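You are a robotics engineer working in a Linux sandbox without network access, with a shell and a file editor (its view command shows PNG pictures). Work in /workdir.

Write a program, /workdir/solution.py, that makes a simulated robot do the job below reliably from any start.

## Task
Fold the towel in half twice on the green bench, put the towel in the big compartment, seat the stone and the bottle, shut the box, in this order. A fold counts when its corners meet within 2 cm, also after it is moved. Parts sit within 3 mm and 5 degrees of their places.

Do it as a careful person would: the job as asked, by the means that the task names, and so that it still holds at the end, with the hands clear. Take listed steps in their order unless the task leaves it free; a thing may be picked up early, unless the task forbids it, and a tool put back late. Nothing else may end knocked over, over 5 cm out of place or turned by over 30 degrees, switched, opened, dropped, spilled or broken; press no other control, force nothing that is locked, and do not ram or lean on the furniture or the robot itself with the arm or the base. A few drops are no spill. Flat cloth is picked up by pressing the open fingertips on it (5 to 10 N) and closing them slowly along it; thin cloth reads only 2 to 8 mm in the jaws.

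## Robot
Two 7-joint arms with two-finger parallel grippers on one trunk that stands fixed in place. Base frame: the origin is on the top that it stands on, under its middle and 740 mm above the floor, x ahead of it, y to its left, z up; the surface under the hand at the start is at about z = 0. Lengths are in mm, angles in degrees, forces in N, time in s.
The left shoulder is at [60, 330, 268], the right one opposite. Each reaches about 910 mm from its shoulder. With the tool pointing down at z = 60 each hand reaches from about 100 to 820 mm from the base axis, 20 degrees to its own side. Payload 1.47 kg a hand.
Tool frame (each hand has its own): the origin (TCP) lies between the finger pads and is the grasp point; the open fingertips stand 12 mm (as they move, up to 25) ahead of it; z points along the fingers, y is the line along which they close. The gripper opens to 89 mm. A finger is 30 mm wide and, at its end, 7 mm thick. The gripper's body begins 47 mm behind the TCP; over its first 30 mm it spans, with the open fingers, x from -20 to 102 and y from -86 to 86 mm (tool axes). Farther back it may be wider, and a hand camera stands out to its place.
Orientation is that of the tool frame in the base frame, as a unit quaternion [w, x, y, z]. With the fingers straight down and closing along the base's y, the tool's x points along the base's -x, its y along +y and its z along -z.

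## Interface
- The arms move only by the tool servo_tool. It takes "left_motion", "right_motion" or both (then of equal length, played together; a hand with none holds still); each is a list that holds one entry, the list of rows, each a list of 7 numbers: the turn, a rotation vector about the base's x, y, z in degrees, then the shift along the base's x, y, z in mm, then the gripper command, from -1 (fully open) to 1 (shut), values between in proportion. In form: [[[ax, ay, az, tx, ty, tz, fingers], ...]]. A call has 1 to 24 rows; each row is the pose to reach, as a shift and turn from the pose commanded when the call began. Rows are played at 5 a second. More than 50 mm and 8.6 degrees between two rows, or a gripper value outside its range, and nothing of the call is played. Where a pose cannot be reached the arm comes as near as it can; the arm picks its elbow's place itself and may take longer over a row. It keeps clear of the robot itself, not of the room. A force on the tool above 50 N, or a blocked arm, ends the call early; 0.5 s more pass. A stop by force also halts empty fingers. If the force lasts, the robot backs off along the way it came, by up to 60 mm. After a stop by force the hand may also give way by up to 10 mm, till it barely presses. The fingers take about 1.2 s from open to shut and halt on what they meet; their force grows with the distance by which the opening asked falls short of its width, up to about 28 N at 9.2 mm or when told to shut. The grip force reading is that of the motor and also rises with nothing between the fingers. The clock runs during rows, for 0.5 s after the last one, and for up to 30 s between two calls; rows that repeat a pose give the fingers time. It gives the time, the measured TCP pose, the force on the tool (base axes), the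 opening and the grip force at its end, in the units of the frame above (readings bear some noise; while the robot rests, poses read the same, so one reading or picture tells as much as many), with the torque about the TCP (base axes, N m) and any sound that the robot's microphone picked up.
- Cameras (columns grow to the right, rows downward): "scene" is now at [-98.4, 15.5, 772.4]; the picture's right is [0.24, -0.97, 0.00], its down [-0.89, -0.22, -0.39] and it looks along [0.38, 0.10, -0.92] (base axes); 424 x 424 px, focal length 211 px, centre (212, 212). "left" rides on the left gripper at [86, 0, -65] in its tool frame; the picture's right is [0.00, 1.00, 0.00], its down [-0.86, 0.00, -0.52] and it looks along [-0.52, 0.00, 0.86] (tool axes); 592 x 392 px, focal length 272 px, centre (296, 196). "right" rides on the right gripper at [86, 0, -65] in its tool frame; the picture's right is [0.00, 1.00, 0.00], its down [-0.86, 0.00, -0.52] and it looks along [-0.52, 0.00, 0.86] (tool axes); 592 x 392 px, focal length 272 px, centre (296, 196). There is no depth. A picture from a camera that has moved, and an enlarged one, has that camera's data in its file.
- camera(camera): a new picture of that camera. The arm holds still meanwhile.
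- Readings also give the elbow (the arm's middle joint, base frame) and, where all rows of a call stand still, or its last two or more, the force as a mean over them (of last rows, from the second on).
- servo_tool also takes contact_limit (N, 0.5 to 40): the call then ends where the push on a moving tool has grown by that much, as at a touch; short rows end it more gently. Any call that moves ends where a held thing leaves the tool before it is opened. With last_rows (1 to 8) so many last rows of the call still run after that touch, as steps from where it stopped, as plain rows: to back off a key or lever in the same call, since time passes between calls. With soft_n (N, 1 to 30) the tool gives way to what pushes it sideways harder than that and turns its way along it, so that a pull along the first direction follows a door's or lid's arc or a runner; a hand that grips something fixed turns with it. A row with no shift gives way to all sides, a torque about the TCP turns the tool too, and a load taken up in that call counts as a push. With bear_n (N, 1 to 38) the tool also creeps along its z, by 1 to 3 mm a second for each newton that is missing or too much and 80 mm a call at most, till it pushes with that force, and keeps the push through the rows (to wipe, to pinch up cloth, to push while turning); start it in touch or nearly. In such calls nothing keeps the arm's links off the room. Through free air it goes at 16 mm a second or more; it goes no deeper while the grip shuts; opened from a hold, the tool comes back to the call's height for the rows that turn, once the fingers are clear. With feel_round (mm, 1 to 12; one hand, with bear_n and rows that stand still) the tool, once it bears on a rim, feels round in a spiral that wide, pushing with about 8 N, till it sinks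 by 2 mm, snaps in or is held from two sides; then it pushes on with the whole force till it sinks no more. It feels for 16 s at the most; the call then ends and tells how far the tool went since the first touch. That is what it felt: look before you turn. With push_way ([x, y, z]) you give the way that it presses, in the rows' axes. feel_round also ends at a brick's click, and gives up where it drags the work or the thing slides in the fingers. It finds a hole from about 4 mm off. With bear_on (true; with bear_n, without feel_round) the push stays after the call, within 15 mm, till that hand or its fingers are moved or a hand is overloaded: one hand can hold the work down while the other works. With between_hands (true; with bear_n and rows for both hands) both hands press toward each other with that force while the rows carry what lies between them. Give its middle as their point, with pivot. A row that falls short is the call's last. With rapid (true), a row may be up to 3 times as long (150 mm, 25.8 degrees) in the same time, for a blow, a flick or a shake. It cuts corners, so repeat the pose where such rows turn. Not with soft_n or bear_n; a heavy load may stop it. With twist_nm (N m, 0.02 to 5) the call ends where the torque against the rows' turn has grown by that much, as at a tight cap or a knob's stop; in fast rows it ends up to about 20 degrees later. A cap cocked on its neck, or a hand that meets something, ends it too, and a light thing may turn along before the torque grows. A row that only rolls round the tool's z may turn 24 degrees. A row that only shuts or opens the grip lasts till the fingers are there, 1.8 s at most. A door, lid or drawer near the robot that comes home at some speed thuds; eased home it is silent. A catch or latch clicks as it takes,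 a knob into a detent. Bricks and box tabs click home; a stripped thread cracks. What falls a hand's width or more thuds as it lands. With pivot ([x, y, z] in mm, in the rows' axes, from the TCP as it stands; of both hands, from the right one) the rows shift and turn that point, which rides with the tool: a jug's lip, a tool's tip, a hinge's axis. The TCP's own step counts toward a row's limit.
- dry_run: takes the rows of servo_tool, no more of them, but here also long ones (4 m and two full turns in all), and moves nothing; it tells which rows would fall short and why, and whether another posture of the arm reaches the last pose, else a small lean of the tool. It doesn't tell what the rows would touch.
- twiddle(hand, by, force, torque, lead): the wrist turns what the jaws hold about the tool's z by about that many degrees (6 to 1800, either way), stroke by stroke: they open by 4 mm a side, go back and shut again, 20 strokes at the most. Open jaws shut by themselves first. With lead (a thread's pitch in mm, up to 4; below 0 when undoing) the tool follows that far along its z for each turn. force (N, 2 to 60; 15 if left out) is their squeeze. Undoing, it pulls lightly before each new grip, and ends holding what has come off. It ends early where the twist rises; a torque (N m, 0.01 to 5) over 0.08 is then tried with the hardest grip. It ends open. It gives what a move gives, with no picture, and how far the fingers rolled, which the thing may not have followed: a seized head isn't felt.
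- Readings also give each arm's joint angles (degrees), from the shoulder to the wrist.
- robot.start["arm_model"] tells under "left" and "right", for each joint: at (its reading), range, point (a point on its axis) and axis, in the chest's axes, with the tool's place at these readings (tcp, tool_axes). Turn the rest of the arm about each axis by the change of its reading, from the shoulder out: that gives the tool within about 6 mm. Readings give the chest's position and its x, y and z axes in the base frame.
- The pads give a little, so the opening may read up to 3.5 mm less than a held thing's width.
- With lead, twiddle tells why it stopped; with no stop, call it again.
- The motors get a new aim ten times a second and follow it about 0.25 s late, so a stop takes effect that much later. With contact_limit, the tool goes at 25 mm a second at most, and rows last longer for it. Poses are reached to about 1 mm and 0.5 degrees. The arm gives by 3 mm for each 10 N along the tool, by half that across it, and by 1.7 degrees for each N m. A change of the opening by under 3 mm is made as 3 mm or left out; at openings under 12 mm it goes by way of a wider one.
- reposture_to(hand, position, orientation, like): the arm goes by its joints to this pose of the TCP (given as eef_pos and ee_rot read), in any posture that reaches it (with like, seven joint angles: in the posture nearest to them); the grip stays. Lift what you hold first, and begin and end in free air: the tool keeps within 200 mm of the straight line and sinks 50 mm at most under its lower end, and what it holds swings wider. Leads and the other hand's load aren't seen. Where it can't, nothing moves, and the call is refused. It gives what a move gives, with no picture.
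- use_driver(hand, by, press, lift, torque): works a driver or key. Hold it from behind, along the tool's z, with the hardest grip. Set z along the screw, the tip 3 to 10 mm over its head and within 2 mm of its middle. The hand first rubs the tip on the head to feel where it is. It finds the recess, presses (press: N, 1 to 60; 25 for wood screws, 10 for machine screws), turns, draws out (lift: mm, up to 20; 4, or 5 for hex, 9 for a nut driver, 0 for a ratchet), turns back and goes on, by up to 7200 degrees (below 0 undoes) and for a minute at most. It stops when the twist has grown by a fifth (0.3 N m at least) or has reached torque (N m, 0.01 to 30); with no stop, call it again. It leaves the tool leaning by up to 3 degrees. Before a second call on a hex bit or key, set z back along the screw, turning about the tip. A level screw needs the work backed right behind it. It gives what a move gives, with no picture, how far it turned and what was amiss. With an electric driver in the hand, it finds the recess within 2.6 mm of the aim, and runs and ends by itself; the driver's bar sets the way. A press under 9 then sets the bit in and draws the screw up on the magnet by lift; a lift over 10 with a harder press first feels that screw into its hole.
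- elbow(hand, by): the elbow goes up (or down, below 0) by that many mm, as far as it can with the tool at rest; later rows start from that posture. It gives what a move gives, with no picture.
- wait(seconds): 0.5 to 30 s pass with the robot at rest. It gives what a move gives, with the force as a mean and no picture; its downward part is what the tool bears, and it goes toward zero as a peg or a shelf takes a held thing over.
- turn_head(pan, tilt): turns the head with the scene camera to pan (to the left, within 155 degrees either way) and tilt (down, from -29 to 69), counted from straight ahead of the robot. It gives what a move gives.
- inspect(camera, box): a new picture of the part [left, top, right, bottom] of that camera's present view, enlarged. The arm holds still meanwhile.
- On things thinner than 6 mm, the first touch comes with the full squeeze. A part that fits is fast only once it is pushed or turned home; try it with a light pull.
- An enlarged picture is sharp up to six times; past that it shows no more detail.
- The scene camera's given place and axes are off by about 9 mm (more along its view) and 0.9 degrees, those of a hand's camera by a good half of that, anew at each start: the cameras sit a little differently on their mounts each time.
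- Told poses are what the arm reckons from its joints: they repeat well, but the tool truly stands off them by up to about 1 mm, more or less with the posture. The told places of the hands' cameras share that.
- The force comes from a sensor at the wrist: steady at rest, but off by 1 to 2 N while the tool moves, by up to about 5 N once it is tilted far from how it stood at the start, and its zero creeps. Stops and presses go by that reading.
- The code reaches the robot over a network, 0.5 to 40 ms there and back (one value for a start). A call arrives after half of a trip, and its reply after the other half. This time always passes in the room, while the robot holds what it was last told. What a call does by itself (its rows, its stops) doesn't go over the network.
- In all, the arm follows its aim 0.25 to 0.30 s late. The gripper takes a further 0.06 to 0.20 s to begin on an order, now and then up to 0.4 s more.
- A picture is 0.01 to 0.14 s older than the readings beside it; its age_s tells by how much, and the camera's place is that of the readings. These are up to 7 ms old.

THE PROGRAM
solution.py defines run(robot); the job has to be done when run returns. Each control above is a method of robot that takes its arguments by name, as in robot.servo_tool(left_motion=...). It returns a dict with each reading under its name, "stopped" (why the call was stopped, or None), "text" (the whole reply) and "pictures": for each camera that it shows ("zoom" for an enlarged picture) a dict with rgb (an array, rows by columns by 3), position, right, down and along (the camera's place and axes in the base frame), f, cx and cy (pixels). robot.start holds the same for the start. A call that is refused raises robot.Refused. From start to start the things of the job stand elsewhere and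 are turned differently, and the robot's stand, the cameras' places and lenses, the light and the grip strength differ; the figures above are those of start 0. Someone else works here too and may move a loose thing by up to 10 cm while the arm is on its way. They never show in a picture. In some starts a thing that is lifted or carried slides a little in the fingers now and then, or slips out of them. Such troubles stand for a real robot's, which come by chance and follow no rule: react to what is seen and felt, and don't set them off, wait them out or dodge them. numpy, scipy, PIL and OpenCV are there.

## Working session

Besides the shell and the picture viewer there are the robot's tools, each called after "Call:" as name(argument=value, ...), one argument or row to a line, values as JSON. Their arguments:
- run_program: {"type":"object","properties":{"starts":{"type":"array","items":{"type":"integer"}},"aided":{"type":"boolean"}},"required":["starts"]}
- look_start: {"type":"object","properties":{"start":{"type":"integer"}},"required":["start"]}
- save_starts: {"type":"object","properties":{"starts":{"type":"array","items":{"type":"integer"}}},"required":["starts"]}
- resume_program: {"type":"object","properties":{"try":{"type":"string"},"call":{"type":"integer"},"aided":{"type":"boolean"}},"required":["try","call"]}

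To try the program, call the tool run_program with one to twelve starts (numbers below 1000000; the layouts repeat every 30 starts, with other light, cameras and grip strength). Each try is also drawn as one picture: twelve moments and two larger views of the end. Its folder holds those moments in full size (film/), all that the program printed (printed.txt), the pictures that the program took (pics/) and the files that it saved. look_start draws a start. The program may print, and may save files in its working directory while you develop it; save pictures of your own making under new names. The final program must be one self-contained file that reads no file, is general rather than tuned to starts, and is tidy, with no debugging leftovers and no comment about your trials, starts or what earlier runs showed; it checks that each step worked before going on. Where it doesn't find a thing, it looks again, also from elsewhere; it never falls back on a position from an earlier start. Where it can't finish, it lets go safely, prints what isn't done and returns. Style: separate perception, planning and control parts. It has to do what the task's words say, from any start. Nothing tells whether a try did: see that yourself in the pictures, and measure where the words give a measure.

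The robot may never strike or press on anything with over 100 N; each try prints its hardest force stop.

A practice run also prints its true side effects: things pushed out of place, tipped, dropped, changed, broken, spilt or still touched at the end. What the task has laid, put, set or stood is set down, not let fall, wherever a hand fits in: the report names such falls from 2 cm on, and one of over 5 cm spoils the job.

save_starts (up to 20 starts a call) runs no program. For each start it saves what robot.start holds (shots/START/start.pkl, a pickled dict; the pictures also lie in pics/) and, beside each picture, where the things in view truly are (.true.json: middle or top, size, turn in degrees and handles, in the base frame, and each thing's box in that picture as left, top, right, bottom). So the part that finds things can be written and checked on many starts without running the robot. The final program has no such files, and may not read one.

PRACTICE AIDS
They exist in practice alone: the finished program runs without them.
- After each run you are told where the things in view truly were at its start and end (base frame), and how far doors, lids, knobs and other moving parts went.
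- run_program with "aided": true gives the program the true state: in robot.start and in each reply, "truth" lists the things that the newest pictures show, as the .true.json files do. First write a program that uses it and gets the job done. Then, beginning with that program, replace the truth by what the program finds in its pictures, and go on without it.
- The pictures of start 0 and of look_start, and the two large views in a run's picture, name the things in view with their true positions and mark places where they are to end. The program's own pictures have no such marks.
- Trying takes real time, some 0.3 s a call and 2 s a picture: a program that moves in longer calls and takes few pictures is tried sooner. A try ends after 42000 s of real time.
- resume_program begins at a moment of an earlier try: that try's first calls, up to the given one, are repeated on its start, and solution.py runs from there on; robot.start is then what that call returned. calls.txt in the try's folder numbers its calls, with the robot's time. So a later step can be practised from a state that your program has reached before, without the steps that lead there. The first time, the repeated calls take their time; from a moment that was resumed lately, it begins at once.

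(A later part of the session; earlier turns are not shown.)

Call:
resume_program(
  try="208_start216",
  call=391,
  aided=true,
)

```text
start 216: the program ran to its end; ended at 2624 s after 1238 calls; force stops 0; side effects: towel bottle on the floor; picture: runs/214_start216/film.png
truly, at the start (base frame, mm): towel middle [362.0, -228.0, 15.0], its own corners [[379.0, -208.0, 1.0], [401.0, -161.0, 12.0], [402.0, -211.0, 26.0], [313.0, -344.0, 1.0]], 28% lying open; green bench top [199.0, -209.0, 0.0], turned 96.0 degrees; big compartment top [193.0, 124.0, 6.0], turned -162.0 degrees; cleaning kit box middle [203.0, 95.0, 31.0], turned -162.0 degrees; oilstone middle [477.0, -340.0, 13.0], turned -31.0 degrees; dropper bottle middle [473.0, -469.0, 23.0], turned -20.0 degrees; kit box lid middle [307.0, -517.0, 20.0], turned 172.0 degrees
truly, at the end (base frame, mm): towel middle [186.0, 127.0, 12.0], its own corners [[279.0, 87.0, 10.0], [277.0, 92.0, 13.0], [278.0, 91.0, 7.0], [279.0, 90.0, 9.0]], 25% lying open; green bench top [199.0, -209.0, 0.0], turned 96.0 degrees; big compartment top [194.0, 125.0, 6.0], turned -162.0 degrees; cleaning kit box middle [203.0, 96.0, 31.0], turned -162.0 degrees; oilstone middle [424.0, -406.0, 13.0], turned -162.0 degrees; kit box lid middle [406.0, -623.0, 20.0], turned 98.0 degrees
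FAIL the bottle was not found
!stopped (right hand): held|stone|!stopped (right hand): held|!bottle was not found|!bottle was not found|!fingers met something besi|!stopped in row 5 (right ha|!bottle was not found|!bottle was not found|!fingers met something besi|!fingers met something besi|!bottle was not found|!bottle was not found|!bottle was not found|!bottle was not found|!bottle was not found|!bottle was not found|!bottle was not found|!bottle was not found|!bottle was not found|!bottle was not found|!bottle was not found|!bottle was not found|!bottle was not found|!bottle was not found|!stopped (right hand): held|!bottle was not found|!bottle was not found|!bottle was not found
```

```bash
cd /workdir && cp -r src src_v14 && python3 dev/t36.py 214_start216 391 800 | head -80
```

```text
393 box 203 95 31 -162 0; 393 stone 362 -570 24 21 0; 393 bottle 138 -707 23 161 0; 393 lid 346 -631 20 -84 0; 447 stone 515 -393 13 53 0; 460 stone 194 -1 111 -162 1 r25; 463 stone 194 -1 57 -162 1 r25; 472 stone 194 0 21 -162 0; 504 bottle 789 -427 -717 -58 0; 635 lid 50 -675 130 93 0 r30; 643 lid 50 -678 20 92 0; 758 lid 364 -608 123 92 0 r30; 766 lid 364 -608 20 91 0; 
```

```bash
cd /workdir && cat runs/214_start216/log.txt | cut -c1-220 | head -120; wc -l src/*.py
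```

```text
[442 676s] STOP reposture_to stopped (right hand): the held thing left the tool
[442 676s] TEXT heard: thud
[442 678s] TROUBLE stopped (right hand): the held thing left the tool; the commanded pose is now the measured one
[460 703s] SLID [ 0.2  0.3  0.8 -0.  -1.2  0. ]
[460 703s] box again [0.7 0.4] -0.21
[463 706s] box again [0.1 0.1] -0.07
[466 710s] high 11.44 [ 0.5 -0.2 -1.1] [ 0.1  0.1 11.4]
[467 727s] high -1.56 [3.7 1.9 7. ] [ 0.  -0.1 -1.6]
[491 766s] STOP reposture_to stopped (right hand): the held thing left the tool
[491 766s] TEXT heard: thud
[491 768s] TROUBLE stopped (right hand): the held thing left the tool; the commanded pose is now the measured one
[492 768s] TEXT heard: thud
[543 849s] TROUBLE the bottle was not found
[580 914s] TROUBLE the bottle was not found
[597 940s] TROUBLE the fingers met something beside the stone
[612 962s] STOP servo_tool stopped in row 5 (right hand): the held thing left the tool
[612 963s] TROUBLE stopped in row 5 (right hand): the held thing left the tool; the commanded pose is now the measured one
[635 1001s] SLID [-3.3  0.  -0.4 -0.3 -0.5  3. ]
[675 1066s] TROUBLE the bottle was not found
[713 1125s] TROUBLE the bottle was not found
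[731 1152s] TROUBLE the fingers met something beside the stone
[741 1168s] TROUBLE the fingers met something beside the stone
[758 1194s] SLID [-0.2  0.   5.8 -0.2  0.1  0.2]
[801 1267s] TROUBLE the bottle was not found
[842 1334s] TROUBLE the bottle was not found
[866 1370s] SLID [ 0.2  0.   6.8 -0.  -0.4  0. ]
[931 1476s] TROUBLE the bottle was not found
[974 1546s] TROUBLE the bottle was not found
[1031 1641s] TROUBLE the bottle was not found
[1068 1704s] TROUBLE the bottle was not found
[1128 1801s] TROUBLE the bottle was not found
[1167 1868s] TROUBLE the bottle was not found
[1224 1958s] TROUBLE the bottle was not found
[1261 2022s] TROUBLE the bottle was not found
[1321 2120s] TROUBLE the bottle was not found
[1364 2188s] TROUBLE the bottle was not found
[1427 2286s] TROUBLE the bottle was not found
[1469 2361s] TROUBLE the bottle was not found
[1483 2379s] STOP reposture_to stopped (right hand): the held thing left the tool
[1483 2379s] TEXT heard: thud
[1483 2381s] TROUBLE stopped (right hand): the held thing left the tool; the commanded pose is now the measured one
[1528 2454s] TROUBLE the bottle was not found
[1567 2522s] TROUBLE the bottle was not found
[1629 2624s] TROUBLE the bottle was not found
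   258 src/a_head.py
   105 src/b_view.py
   311 src/c_edges.py
   203 src/d_towel.py
   142 src/e_arm.py
    99 src/f_route.py
   170 src/g_parts.py
   766 src/g_strokes.py
   426 src/h_control.py
   249 src/i_parts.py
   123 src/i_unfurl.py
   370 src/j_folder.py
    34 src/k_job.py
  3256 total
```

```bash
cd /workdir && cat src/i_parts.py src/k_job.py
```

```text
class Packer:
    """Handles the stone, the bottle and the lid."""

    def __init__(self, place):
        self.place, self.arms, self.eyes = place, place.arms, place.eyes
        self.hand = self.name = self.hold = self.width = self.first_fit = self.has_slid = None

    @property
    def held(self):
        return Thing(self.name, self.arms.pose(self.hand).then(self.hold))

    @property
    def holding(self):
        return self.name is not None and -4.0 < self.arms.width(self.hand) - self.width < 3.0

    def _check_grip(self):
        if not self.holding:
            raise Trouble(f"the {self.name} is not in the fingers")

    def _approach(self, name, plan):
        """Takes a hand over a thing till a second look, from there if it can be, bears out where it is. Returns the carry."""
        place, unmoved = self.place, False
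        for _ in range(5):
            before = place.things[name]
            carry = plan(before)
            if carry is None:
                raise Trouble(f"no hand gets at the {name}")
            place.rest(other(carry.hand))
            place.rise(carry.hand)
            self.arms.grip({carry.hand: min(carry.width + FINGER_ROOM, FULL_OPENING)})
            place.travel(carry.hand, before.pose.then(carry.grip).shifted(HOVER[name] * UP))
            if before.floor > 0:
                return carry
            seen = place.recognise(self.eyes.look(carry.hand), before)
            if unmoved and not seen:
                return carry
            now = place.things[name] if seen else place.measure(name)
            if name == "bottle" and before.upright and now.upright:
                now.pose.axes = before.pose.axes
            unmoved = norm(now.centre - before.centre) < 8 and abs(wrap(now.yaw - before.yaw)) < 8
            if unmoved and seen:
                return carry
        raise Trouble(f"the {name} is not seen clearly from above")

    def _take(self, name, plan):
        """Takes a thing as `plan(thing)` says and brings it over its goal, which is returned."""
        arms, carry = self.arms, self._approach(name, plan)
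        hand, thing = carry.hand, self.place.things[name]
        arms.settle(hand, thing.pose.then(carry.grip).shifted(42.0 * UP))
        arms.shift(hand, -42.0 * UP, step=6.0, contact_limit=6.0)
        if arms.pose(hand).point[2] - thing.pose.then(carry.grip).point[2] > 8.0:
            raise Trouble(f"the fingers met something beside the {name}")
        squaring = standing((0.0, 0.0), wrap(heading(carry.grip.axes[:, 1]), 90.0) * (name == "stone"))
        self.hand, self.name, self.width, self.hold, self.has_slid = hand, name, carry.width, carry.grip.inverse().then(squaring), False
        arms.grip({hand: 0.0})
        self.hold.point[[0, 2]] = arms.pose(hand).inward(thing.pose.point)[[0, 2]]
        self._check_grip()
        self.first_fit = fit_held(self.eyes.look(hand), arms.pose(hand), self.held)
        arms.shift(hand, HOVER[name] * UP, step=20.0)
        self._check_grip()
        self.place.travel(hand, carry.goal.then(carry.grip).shifted(HOVER[name] * UP), self.held)
        return carry.goal.then(squaring)

    def _look_at_hold(self):
        """Takes into account how the thing has slid in the fingers. Returns the picture."""
        self._check_grip()
        view, tool = self.eyes.look(self.hand), self.arms.pose(self.hand)
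        slide = fit_held(view, tool, self.held, self.first_fit) - self.first_fit
        across_view = np.cross(slide[:3], unit(tool.inward(view.pose.point) - self.hold.point))
        if norm(across_view) > 0.7 or norm(slide[:3]) > 3.0 or norm(slide[3:]) > (0.6 if self.name == "lid" else 2.5):
            note("SLID", slide)
            self.hold, self.has_slid = slid(self.hold, slide), self.has_slid or norm(slide[:3]) > 2.0
        return view

    def _height_over(self, goal):
        self._check_grip()
        return self.held.pose.point[2] - goal.point[2]

    def _poise(self, goal, height):
        self.arms.settle(self.hand, goal.then(self.hold.inverse()).shifted(height * UP))

    def _lower(self, goal, beyond=6.0):
        """Brings the thing straight down towards `goal` till it touches."""
        self.arms.shift(self.hand, -(self._height_over(goal) + beyond) * UP, step=3.0, contact_limit=4.0)

    def _aim_at_pocket(self, goal):
        """Looks at the box from where the hand is. Returns the goal, moved as the box is seen to lie, or None."""
        known, view = self.place.things["box"], self._look_at_hold()
        box = known if self.name == "lid" else fit_pocket(view, known, self.held)
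        if box is None:
            return None
        note("box again", box.centre - known.centre, box.yaw - known.yaw)
        self.place.things["box"] = box
        return box.pose.then(known.pose.inverse().then(goal))

    def _press_home(self, goal):
        """Feels for the seat if the thing bears on its rim, and presses it all the way down."""
        arms, hand = self.arms, self.hand
        rim = (HULLS["box"][:, 2].max() if self.name == "lid" else INSERT_TOP) - goal.point[2]
        for pushes_left in (2, 1, 0):
            height = self._height_over(goal)
            note("high", height, arms.force(hand), self.held.pose.point - goal.point)
            if height < (1.0 if pushes_left else 2.5):
                return
            if height > rim + 2.5 or not pushes_left:
                raise Trouble(f"the {self.name} does not go into its place")
            way = {"feel_round": 4.0} if height > rim - 3.0 and pushes_left == 2 else {"soft_n": 1.5}
            arms.play({hand: [arms.aim[hand]] * 8}, bear_n=10.0, push_way=[0.0, 0.0, -1.0], **way)

    def _let_go(self):
        arms, hand, thing = self.arms, self.hand, self.held
        rest = standing if thing.upright or thing.name != "bottle" else lying
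        self.place.things[self.name] = Thing(self.name, rest(thing.centre, thing.yaw, max(thing.floor, 0.0) * self.holding))
        self.name = None
        arms.grip({hand: min(arms.width(hand) + 9.0, FULL_OPENING)})
        arms.shift(hand, np.clip(190.0 - arms.aim[hand].point[2], 1.0, HOVER[thing.name]) * UP, step=30.0)

    def _set_down(self, goal):
        self._look_at_hold()
        self._poise(goal, 36.0)
        self._lower(goal, 15.0)
        self._let_go()

    def free_hand(self):
        """After a mishap: sets down on a free spot what is still held, or else notes where it was lost."""
        place, arms, hand = self.place, self.arms, self.hand
        for _ in range(3):
            if not self.holding:
                break
            try:
                arms.shift(hand, max(HOVER[self.name] + 10 - self.held.floor, 1.0) * UP, step=20.0)
                grip = self.hold.inverse()
                carries = (best_goal(self.name, hand, grip, self.width, goals, costs, place.room)
                           for goals, costs in handy_poses(self.held, place.things["box"], place.room))
                goal = next((carry.goal for carry in carries if carry), place.things[self.name].pose)
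                place.travel(hand, goal.then(grip).shifted(HOVER[self.name] * UP), self.held)
                self._set_down(goal)
            except Trouble:
                continue
        if self.holding:
            self._lower(standing(self.held.centre, 0.0))
        if self.name:
            self._let_go()

    def _sits(self, name):
        """Whether a look from above shows the thing in its seat."""
        box = self.place.things["box"]
        seat = Thing(name, seat_poses(name, box)[0])
        view = self.place.look_at(at_height(box.centre, 40.0))
        if name == "lid":
            lid, support = fit_thing([view], "shut box", (*box.centre, box.yaw))
            return support > (0.8 if self.has_slid else 0.45) and looks_right(view, Thing(name, lid.pose.at(seat.floor)))
        if self.place.recognise(view, box):
            seat = Thing(name, seat_poses(name, self.place.things["box"])[0])
        top = HULLS[name][HULLS[name][:, 2] == HULLS[name][:, 2].max()]
        shares = [share_of(view, "stone" if name == "stone" else "towel", seat.pose.outward(top * [part, part, 1])) for part in (0.3, 0.6)]
        return min(shares) > 0.7

    def put_aside(self, name, plan):
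        """Moves a thing to the spot that `plan(thing)` finds for it."""
        try:
            self._set_down(self._take(name, plan))
        finally:
            self.free_hand()

    def clear(self, name, leeway_of):
        """Takes a thing out of the way, after the small ones that lie where the lid is to go. Returns whether that could be done."""
        place = self.place

        def plan(thing, *ignored):
            return plan_parking(thing, leeway_of, place.room.without(*ignored))

        def beside(spot, small, points):
            return np.minimum(leeway_of(small, points), spot.distance(points).min(-1) - 45)

        def out_of_way(thing):
            points = thing.prism.lattice(15)
            return min(leeway_of(name, points), place.things["box"].prism.distance(points).min() + 4) > 0 and thing.floor < 5

        dropped = False
        for _ in range(10):
            thing = place.things.get(name)
            if thing is None or not dropped and (out_of_way(thing) or place.towel and place.towel.covers(thing.prism)):
                return True
            dropped = True
            with contextlib.suppress(Trouble):
                thing = place.measure(name)
                if out_of_way(thing):
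                    return True
                if name == "lid" and (carry := plan(thing, "stone", "bottle")):
                    for small in ("stone", "bottle"):
                        self.clear(small, partial(beside, Thing(name, carry.goal).prism))
                if plan(thing) is None:
                    break
                self.put_aside(name, plan)
                dropped = False
        return False

    def _make_room(self, thing):
        """Takes the things that come later out of the way if it is they that keep this one from its seat."""
        box, room, later = self.place.things["box"], self.place.room, list(SEATS)[list(SEATS).index(thing.name) + 1:]
        if not plan_relay(thing, box, room, to_seat=True) and (relay := plan_relay(thing, box, room.without(*later))):
            spots = np.array([thing.centre, relay.goal.point[:2], seat_poses(thing.name, box).point[0, :2]])
            for name in later:
                self.clear(name, lambda _, points: norm(points[..., None, :] - spots).min((-1, -2)) - 100)

    def _uncover(self, name):
        """Looks for a thing, if need be under the lid. Returns it."""
        try:
            return self.place.measure(name)
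        except Trouble:
            if name != "lid":
                covered = self.place.measure("lid").prism
                self.clear("lid", lambda _, points: covered.distance(points).min(-1))
            return self.place.measure(name)

    def seat(self, name):
        """One try at taking a thing from where it lies into its place in the box."""
        place = self.place

        def to_seat(thing):
            return plan_seating(thing, place.things["box"], place.room)

        def to_free_spot(thing):
            return plan_relay(thing, place.things["box"], place.room)

        for _ in range(4):
            thing = self._uncover(name)
            if to_seat(thing):
                break
            self._make_room(thing)
            self.put_aside(name, to_free_spot)
        place.measure("box")
        try:
            goal = self._aim_at_pocket(self._take(name, to_seat))
            if goal is None:
                raise Trouble("the box is not where it was")
            self._poise(goal, 36.0)
            goal = self._aim_at_pocket(goal) or goal
            self._poise(goal, 20.0)
            self._lower(goal)
            self._press_home(goal)
            self._let_go()
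        finally:
            self.free_hand()
        if not self._sits(name):
            raise Trouble(f"the {name} is not seen in its place")


# ======================================================================================
# The job
# ======================================================================================

def pack_towel(place, packer):
    folder = Folder(place, packer)
    for _ in range(120):
        persist(lambda: folder.make(folder.find_holds()), 8)
        if folder.stowed:
            place.towel = None
            persist(folder.check_inside, 3)
        if folder.stowed:
            return
    raise Trouble("its folds did not come out neat")


def run(robot):
    place = Workplace(robot)
    packer = Packer(place)
    steps = {"find the things": lambda: persist(place.survey, 3),
             "fold the towel and put it in the box": lambda: pack_towel(place, packer),
             "seat the stone": lambda: persist(lambda: packer.seat("stone"), 12),
             "seat the bottle": lambda: persist(lambda: packer.seat("bottle"), 12),
             "shut the box": lambda: persist(lambda: packer.seat("lid"), 12)}
    for index, step in enumerate(steps.values()):
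        try:
            step()
        except Trouble as trouble:
            print(f"Not done: {'; '.join(list(steps)[index:])} ({trouble}).")
            break
    with contextlib.suppress(Trouble):
        place.rest(*HANDS)
```

```bash
cd /workdir && cat src/g_parts.py src/f_route.py; sed -n 480,506p runs/214_start216/calls.txt | cut -c1-200
```

```text
# ======================================================================================
# Planning: looking, and moving the rigid things
# ======================================================================================

HOVER = {"stone": 90.0, "bottle": 90.0, "lid": 110.0}
LEEWAY = {"stone": 50.0, "bottle": 80.0, "lid": 12.0}
FINGER_ROOM = 26.0


def looking_posture(hand, target, distance, room, joints, avoid=None):
    """The posture nearest to `joints` in which the hand's camera looks at `target`, well away from the point `avoid`."""
    yaws, pitches = np.array(list(itertools.product(range(0, 360, 15), (22, 36, 8, -10)))).T
    axes = tool_axes(yaws, pitches)
    cameras = target - axes @ (distance * unit([-0.34, 0, 0.94]))
    postures = upright_posture(hand, Pose(cameras - axes @ [86.0, 0, -65.0], axes))
    margins = np.minimum(posture_gap(hand, postures, room, resting_posture(other(hand))) - 15, posture_margin(hand, postures, room) - 4)
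    costs = (np.abs(postures - joints) @ [1, 1, 0, 1, 0.5, 0.5, 0.4]) + 6 * np.abs(pitches - 22)
    if avoid is not None:
        costs = costs + 15 * (0.45 * distance - norm(cameras - avoid)).clip(0)
    return postures[np.argmin(np.where(margins > 0, costs, np.inf))] if margins.max() > 0 else None


def grips_of(thing, seating):
    """The ways to hold a thing: poses of the tool in the thing's axes, the widths held and a cost for each."""
    if not thing.upright:
        ways = [(yaw, pitch, 45 if yaw % 180 else 28) for yaw in range(0, 360, 90) for pitch in range(-60, 61, 15)]
    elif thing.name != "stone":
        ways = itertools.product(range(0, 360, 15), range(-42, 43, 14), [30 if thing.name == "lid" else 28])
    elif seating:
        ways = itertools.product((0, 180), range(-40, 41, 8), [25])
    else:
        ways = [(yaw, pitch, 75 if yaw % 180 == 90 else 25) for yaw in (0, 16, 90, 164, 180, 196, 270, 344) for pitch in range(-63, 64, 7)]
    yaws, pitches, widths = np.array(list(ways), float).reshape(-1, 3).T
    lowest = 17.0 if thing.name == "lid" else 14.0 if seating else 6.0
    tips = (lowest + 14.0 * np.abs(np.sin(np.radians(pitches))))[:, None] * UP
    axes = tool_axes(yaws, pitches)
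    grips = Pose(tips - axes[..., 2] * tip_length(widths)[:, None], axes)
    if not thing.upright:
        body = np.outer(widths == 28, [1, 0, 0]) * (8 * axes[:, :1, 2] - 7)
        grips = lying(np.zeros(2), 0).inverse().then(grips.shifted(body))
    askew = (thing.name == "stone") * np.abs(wrap(yaws, 90.0))
    return grips, widths, np.abs(pitches) + (np.abs(pitches) - 42).clip(0) + 0.4 * (widths - 25) + 4 * askew


def access(hand, tools, room, opening, hover):
    """How well the hand gets down to each of these poses; positive where it can."""
    opening = np.minimum(opening, FULL_OPENING)
    points = gripper_points(opening)
    margins = [np.minimum(3 * things_gap(tools, points, [*room.prisms.values(), *FEET]), 40.0),
               40 * (things_gap(tools, points, [disc((0, 0), 2000.0)]) - 1.5), -400 * (tools.axes[..., 2, 2] + 0.4)]
    return np.min(margins + [posture_margin(hand, upright_posture(hand, tools.shifted(lift * UP)), room, opening)
                             for lift in (0.0, hover)], axis=0)


def seat_poses(name, box):
    """The poses in which a thing sits in its place; round and even things have several."""
    yaws = np.arange(0, 360, 15 if name == "bottle" else 180)
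    return box.pose.then(Pose(np.tile(SEATS[name], (len(yaws), 1)), turn(2, yaws)))


@dataclass
class Carry:
    hand: str
    grip: Pose
    width: float
    goal: Pose
    worth: float


def best_goal(name, hand, grip, width, goals, goal_costs, room):
    """The carry to the best of `goals` for a thing that is held in a given way, or None."""
    setting = access(hand, goals.then(grip), room.without(name).with_open_box(), width + 8, HOVER[name])
    worth = np.where(setting > 0, 2 * np.minimum(setting, 15) - goal_costs, -np.inf)
    return Carry(hand, grip, width, goals[worth.argmax()], worth.max()) if setting.max() > 0 else None


def plan_carry(thing, goals, goal_costs, room, ways=None):
    """The best hand and grip, out of all or the given ones, to take a thing to one of `goals`, or None."""
    grips, widths, costs = ways or grips_of(thing, False)
    beneath = {name: prism for name, prism in room.without(thing.name, "box").prisms.items() if prism.distance(thing.centre) < 0}
    around, best = room.without(thing.name, *beneath).with_open_box(), None
    if "lid" in beneath:
        around.prisms["knob"] = disc(beneath["lid"].centre, 20.0, KNOB[:, 2].max())
    for hand in HANDS:
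        taking = access(hand, thing.pose.then(grips), around, widths + FINGER_ROOM, HOVER[thing.name])
        merits = taking - costs
        for index in sorted(np.flatnonzero(taking > 0), key=lambda index: -merits[index])[:4500 // len(goals.point)]:
            if best and best.worth >= merits[index] + 25 - np.min(goal_costs):
                break
            carry = best_goal(thing.name, hand, grips[index], widths[index], goals, goal_costs - merits[index], room)
            if carry and (best is None or carry.worth > best.worth):
                best = carry
    return best


def plan_seating(thing, box, room):
    """The carry to a thing's seat with a grip that leans little more than the seat calls for, or None."""
    if thing.floor > 0 or not thing.upright:
        return None
    seats, (grips, widths, costs) = seat_poses(thing.name, box), grips_of(thing, True)
    setting = [access(hand, seats[0].then(grips), room.without(*SEATS).with_open_box(), widths + 8, HOVER[thing.name]) for hand in HANDS]
    fair = costs <= costs[np.max(setting, axis=0) > 0].min(initial=99.0) + (16 if thing.name == "stone" else 28)
    return plan_carry(thing, seats, 0.0, room, (grips[fair], widths[fair], costs[fair]))


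def free_poses(thing, room, cost_of, limit=np.inf):
    """Batches of (poses, costs) of a thing on free parts of the bench, from the cheapest up to a limit.

    `cost_of` judges the points that the thing would cover. A bottle on its side may also stay so, at the last.
    """
    big = thing.name == "lid"
    yaws, spots = thing.yaw + np.arange(0, 360, 15 if big else 45), room.bench.lattice(20 if big else 35)
    spots = spots[room.without(thing.name).clearance(spots) > min(thing.prism.size) / 2]
    spots, yaws = np.tile(spots, (len(yaws), 1)), np.repeat(yaws, len(spots))
    outline = Thing(thing.name, standing((0, 0), 0)).prism.lattice(32)
    points = spots[:, None] + outline @ np.swapaxes(turn(2, yaws)[:, :2, :2], 1, 2)
    neighbours = [prism.distance(points) - 26 * big for name, prism in room.without(thing.name).prisms.items() if name in SEATS]
    clearance = reduce(np.minimum, neighbours, room.without(*SEATS).clearance(points)).min(1)
    free = np.flatnonzero(clearance > (12 if big else 35))
    costs = np.full(len(spots), np.inf)
    costs[free] = cost_of(points[free]) - 0.3 * clearance[free].clip(max=40 if big else 80)
    order = np.argsort(costs)[:(costs < limit).sum()]
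    order = np.r_[order[:300], order[300::len(order) // 900 + 1]] if thing.upright else order[:300]
    for rest in [standing] + [lying] * (not thing.upright):
        for batch in np.array_split(order, len(order) // 150 + 1) if len(order) else ():
            yield rest(spots[batch], yaws[batch]), costs[batch]


def handy_poses(thing, target, room):
    """Free poses that both hands reach well, above all the one that is nearer to the thing `target`."""
    near, far = sorted((point[:2] for point in SHOULDER.values()), key=lambda point: norm(point - target.centre))

    def cost_of(points):
        spots = points.mean(1)
        excess = [np.abs(norm(spots - near) - 430) - 110, np.abs(norm(spots - far) - 460) - 140, 200 - spots[:, 0]]
        return 0.2 * np.clip(excess, 0, None).sum(0)

    return free_poses(thing, room, cost_of)


def plan_relay(thing, box, room, to_seat=False):
    """A carry to a spot on the bench from which a hand can take the thing to its seat; else, unless `to_seat`, to any."""
    fallback = None
    for goals, costs in handy_poses(thing, box, room):
        carry = plan_carry(thing, goals, costs, room)
        if carry and plan_seating(Thing(thing.name, carry.goal), box, room):
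            return carry
        fallback = fallback or carry
    return None if to_seat else fallback


def plan_parking(thing, leeway_of, room):
    """A carry that takes a thing out of the way, or to where a second one does, or at least farther off; else None.

    `leeway_of` tells for a thing's name and the points that it covers how far out of the way it is.
    """
    def cost_of(points):
        shared = np.max([norm(points - SHOULDER[hand][:2]) for hand in HANDS], axis=0).min(-1)
        leeway = leeway_of(thing.name, points)
        return 0.3 * (850 - shared).clip(0) + 3 * (25 + LEEWAY[thing.name] / 2 - leeway).clip(0) + 1000 * (leeway < 6)

    def carries(start, batches):
        return filter(None, (plan_carry(start, goals, costs, room) for goals, costs in batches))

    clear = list(free_poses(thing, room, cost_of, 900.0))
    relays = (relay for relay in carries(thing, handy_poses(thing, thing, room)) if any(carries(Thing(thing.name, relay.goal), clear)))
    farther = free_poses(thing, room, cost_of, cost_of(thing.prism.lattice(32)) - 80.0)
    return next(itertools.chain(carries(thing, clear), relays if clear else (), carries(thing, farther)), None)


@dataclass
class Room:
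    """What the arms have to keep clear of: walls as (point, inward normal), named prisms, refused (hand, joints)."""
    bench: Rect
    walls: list
    prisms: dict
    refused: list = field(default_factory=list)

    def without(self, *names):
        return replace(self, prisms={name: prism for name, prism in self.prisms.items() if name not in names})

    def with_open_box(self):
        """The same room with the four walls of the box in place of its whole body."""
        if "box" not in self.prisms:
            return self
        box = self.prisms["box"]
        length, width = box.size
        sides = [((end * (length - BOX_WALL) / 2, 0), (BOX_WALL, width)) for end in (-1, 1)]
        sides += [((0, end * (width - BOX_WALL) / 2), (length, BOX_WALL)) for end in (-1, 1)]
        walls = {index: Rect(box.outward(middle), box.yaw, size, box.height) for index, (middle, size) in enumerate(sides)}
        return replace(self, prisms={**self.without("box").prisms, **walls})

    def clearance(self, points):
        """How far points on the bench lie from its edge and from all that stands on it."""
        return reduce(np.minimum, (prism.distance(points) for prism in [*self.prisms.values(), *FEET]), -self.bench.distance(points))


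def posture_gap(hand, joints, room, other_joints, opening=FULL_OPENING, load=None):
    """Least distance of a travelling arm from everything; `load` has points of a held thing, in tool axes."""
    tool = arm_chain(hand, joints)[2]
    prisms = [*room.prisms.values(), *FEET, disc((0, 0), 2000.0, HULLS["box"][:, 2].max())]
    gaps = [room_gap(hand, joints, room.walls), things_gap(tool, gripper_points(opening), prisms),
            arms_gap({hand: joints, other(hand): other_joints})]
    if load is not None:
        walls = [Rect(point - 500 * normal, heading(normal), (1000, 4000), 2000.0) for point, normal in room.walls]
        gaps.append(things_gap(tool, load, prisms + walls + [disc((-30, 0), 50, 500)]))
        points = tool.point[..., None, :] + load[::2] @ np.swapaxes(tool.axes, -1, -2)
        for arm, posture, last in ((hand, joints, 3), (other(hand), other_joints, 6)):
            distances = norm(points[..., None, :] - arm_spheres(arm, posture)[..., None, SPHERE_JOINTS <= last, :])
            gaps.append((distances - SPHERE_RADII[SPHERE_JOINTS <= last]).min((-1, -2)))
    return np.min(gaps, axis=0)


def posture_margin(hand, joints, room, opening=FULL_OPENING):
    """How far a posture is from those that the robot cannot or will not take beside the resting other arm."""
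    spheres = arm_spheres(hand, joints)[..., WRIST_SPHERES, :]
    margins = [3 * (joint_slack(joints) - 3), reach_slack(joints), room_gap(hand, joints, room.walls) - 13,
               things_gap(arm_chain(hand, joints)[2], gripper_points(opening), FEET[2:4]) - 21,
               arms_gap({hand: joints, other(hand): resting_posture(other(hand))}) - 32, 3 * (joints[..., 5] - 6)]
    for prism in [*room.prisms.values(), disc((0, 0), 2000.0)]:
        gaps = np.maximum(prism.distance(spheres), spheres[..., 2] - prism.height) - SPHERE_RADII[WRIST_SPHERES]
        margins.append(3 * gaps.min(-1))
    margins += [3 * (np.abs(joints - posture).max(-1) - 12) for arm, posture in room.refused if arm == hand]
    return np.nan_to_num(np.min(margins, axis=0), nan=-99.0)


def tucked_posture(hand, swing, radius, height, wrist):
    point = at_height(SHOULDER[hand][:2] + radius * direction(swing), height)
    joints = upright_posture(hand, Pose(point, tool_axes(swing + 180)))
    joints[[0, 6]] = swing, wrist
    return joints


def leg_is_plain(hand, postures):
    """Whether the tool stays so near its straight line that the arm takes this leg as it is."""
    points = arm_chain(hand, postures)[2].point
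    line = points[-1] - points[0]
    along = ((points - points[0]) @ line / max(line @ line, 1.0)).clip(0, 1)[:, None]
    sag = min(points[0, 2], points[-1, 2]) - points[:, 2].min()
    return norm(points - points[0] - along * line).max() < 160.0 and sag < 35.0


def find_route(hand, start, goal, gap_of, room):
    """Postures to pass on the way to `goal` so that `gap_of` stays wide, or None."""
    wanted = min(35.0, gap_of(start) - 3.0, gap_of(goal) - 3.0)
    routes = [[]]
    for parts in ([0.5], [0.0], [1.0], [0.0, 1.0], [0.25, 0.75], [0.0, 0.5, 1.0], [0.0, 0.33, 0.67, 1.0]):
        for radius, height in itertools.product((430, 340, 260, 210), (180, 300, 420)):
            between = [start + (goal - start) * part for part in parts]
            routes.append([tucked_posture(hand, joints[0] + joints[2], radius, height, joints[6]) for joints in between])
    routes = [[start, *route, goal] for route in routes]
    best, best_gap = None, min(8.0, wanted)
    for route in sorted(routes, key=lambda route: (np.abs(np.diff(route, axis=0)).max(1) + 35).sum()):
        legs = [np.linspace(a, b, int(np.abs(b - a)[:6].max() / 3 + abs(b[6] - a[6]) / 12) + 3)
                for a, b in zip(route, route[1:])]
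        gap = gap_of(np.concatenate(legs)).min()
        if gap > best_gap - 1e-6 and all(leg_is_plain(hand, leg) for leg in legs) and all(
                posture_margin(hand, posture, room) > 0 for posture in route[1:-1]):
            best, best_gap = route[1:], gap
            if gap >= wanted:
                break
    return best


def resting_posture(hand):
    side = 1 if hand == "left" else -1
    return tucked_posture(hand, side * 55.0, 320.0, 260.0, 0.0)
480 748.7 s servo_tool
481 751.9 s reposture_to
482 755.0 s reposture_to
483 755.0 s camera
484 757.0 s servo_tool
485 758.0 s servo_tool
486 760.2 s servo_tool
487 762.1 s servo_tool
488 762.1 s camera
489 763.8 s servo_tool
490 766.2 s reposture_to
491 767.7 s reposture_to
492 769.7 s servo_tool
493 770.6 s servo_tool
494 773.1 s reposture_to
495 775.0 s servo_tool
496 775.1 s camera
497 777.2 s reposture_to
498 777.2 s camera
499 778.7 s servo_tool
500 781.3 s reposture_to
501 781.3 s camera
502 784.0 s reposture_to
503 785.4 s servo_tool
504 785.4 s camera
505 787.6 s reposture_to
506 787.7 s camera
```

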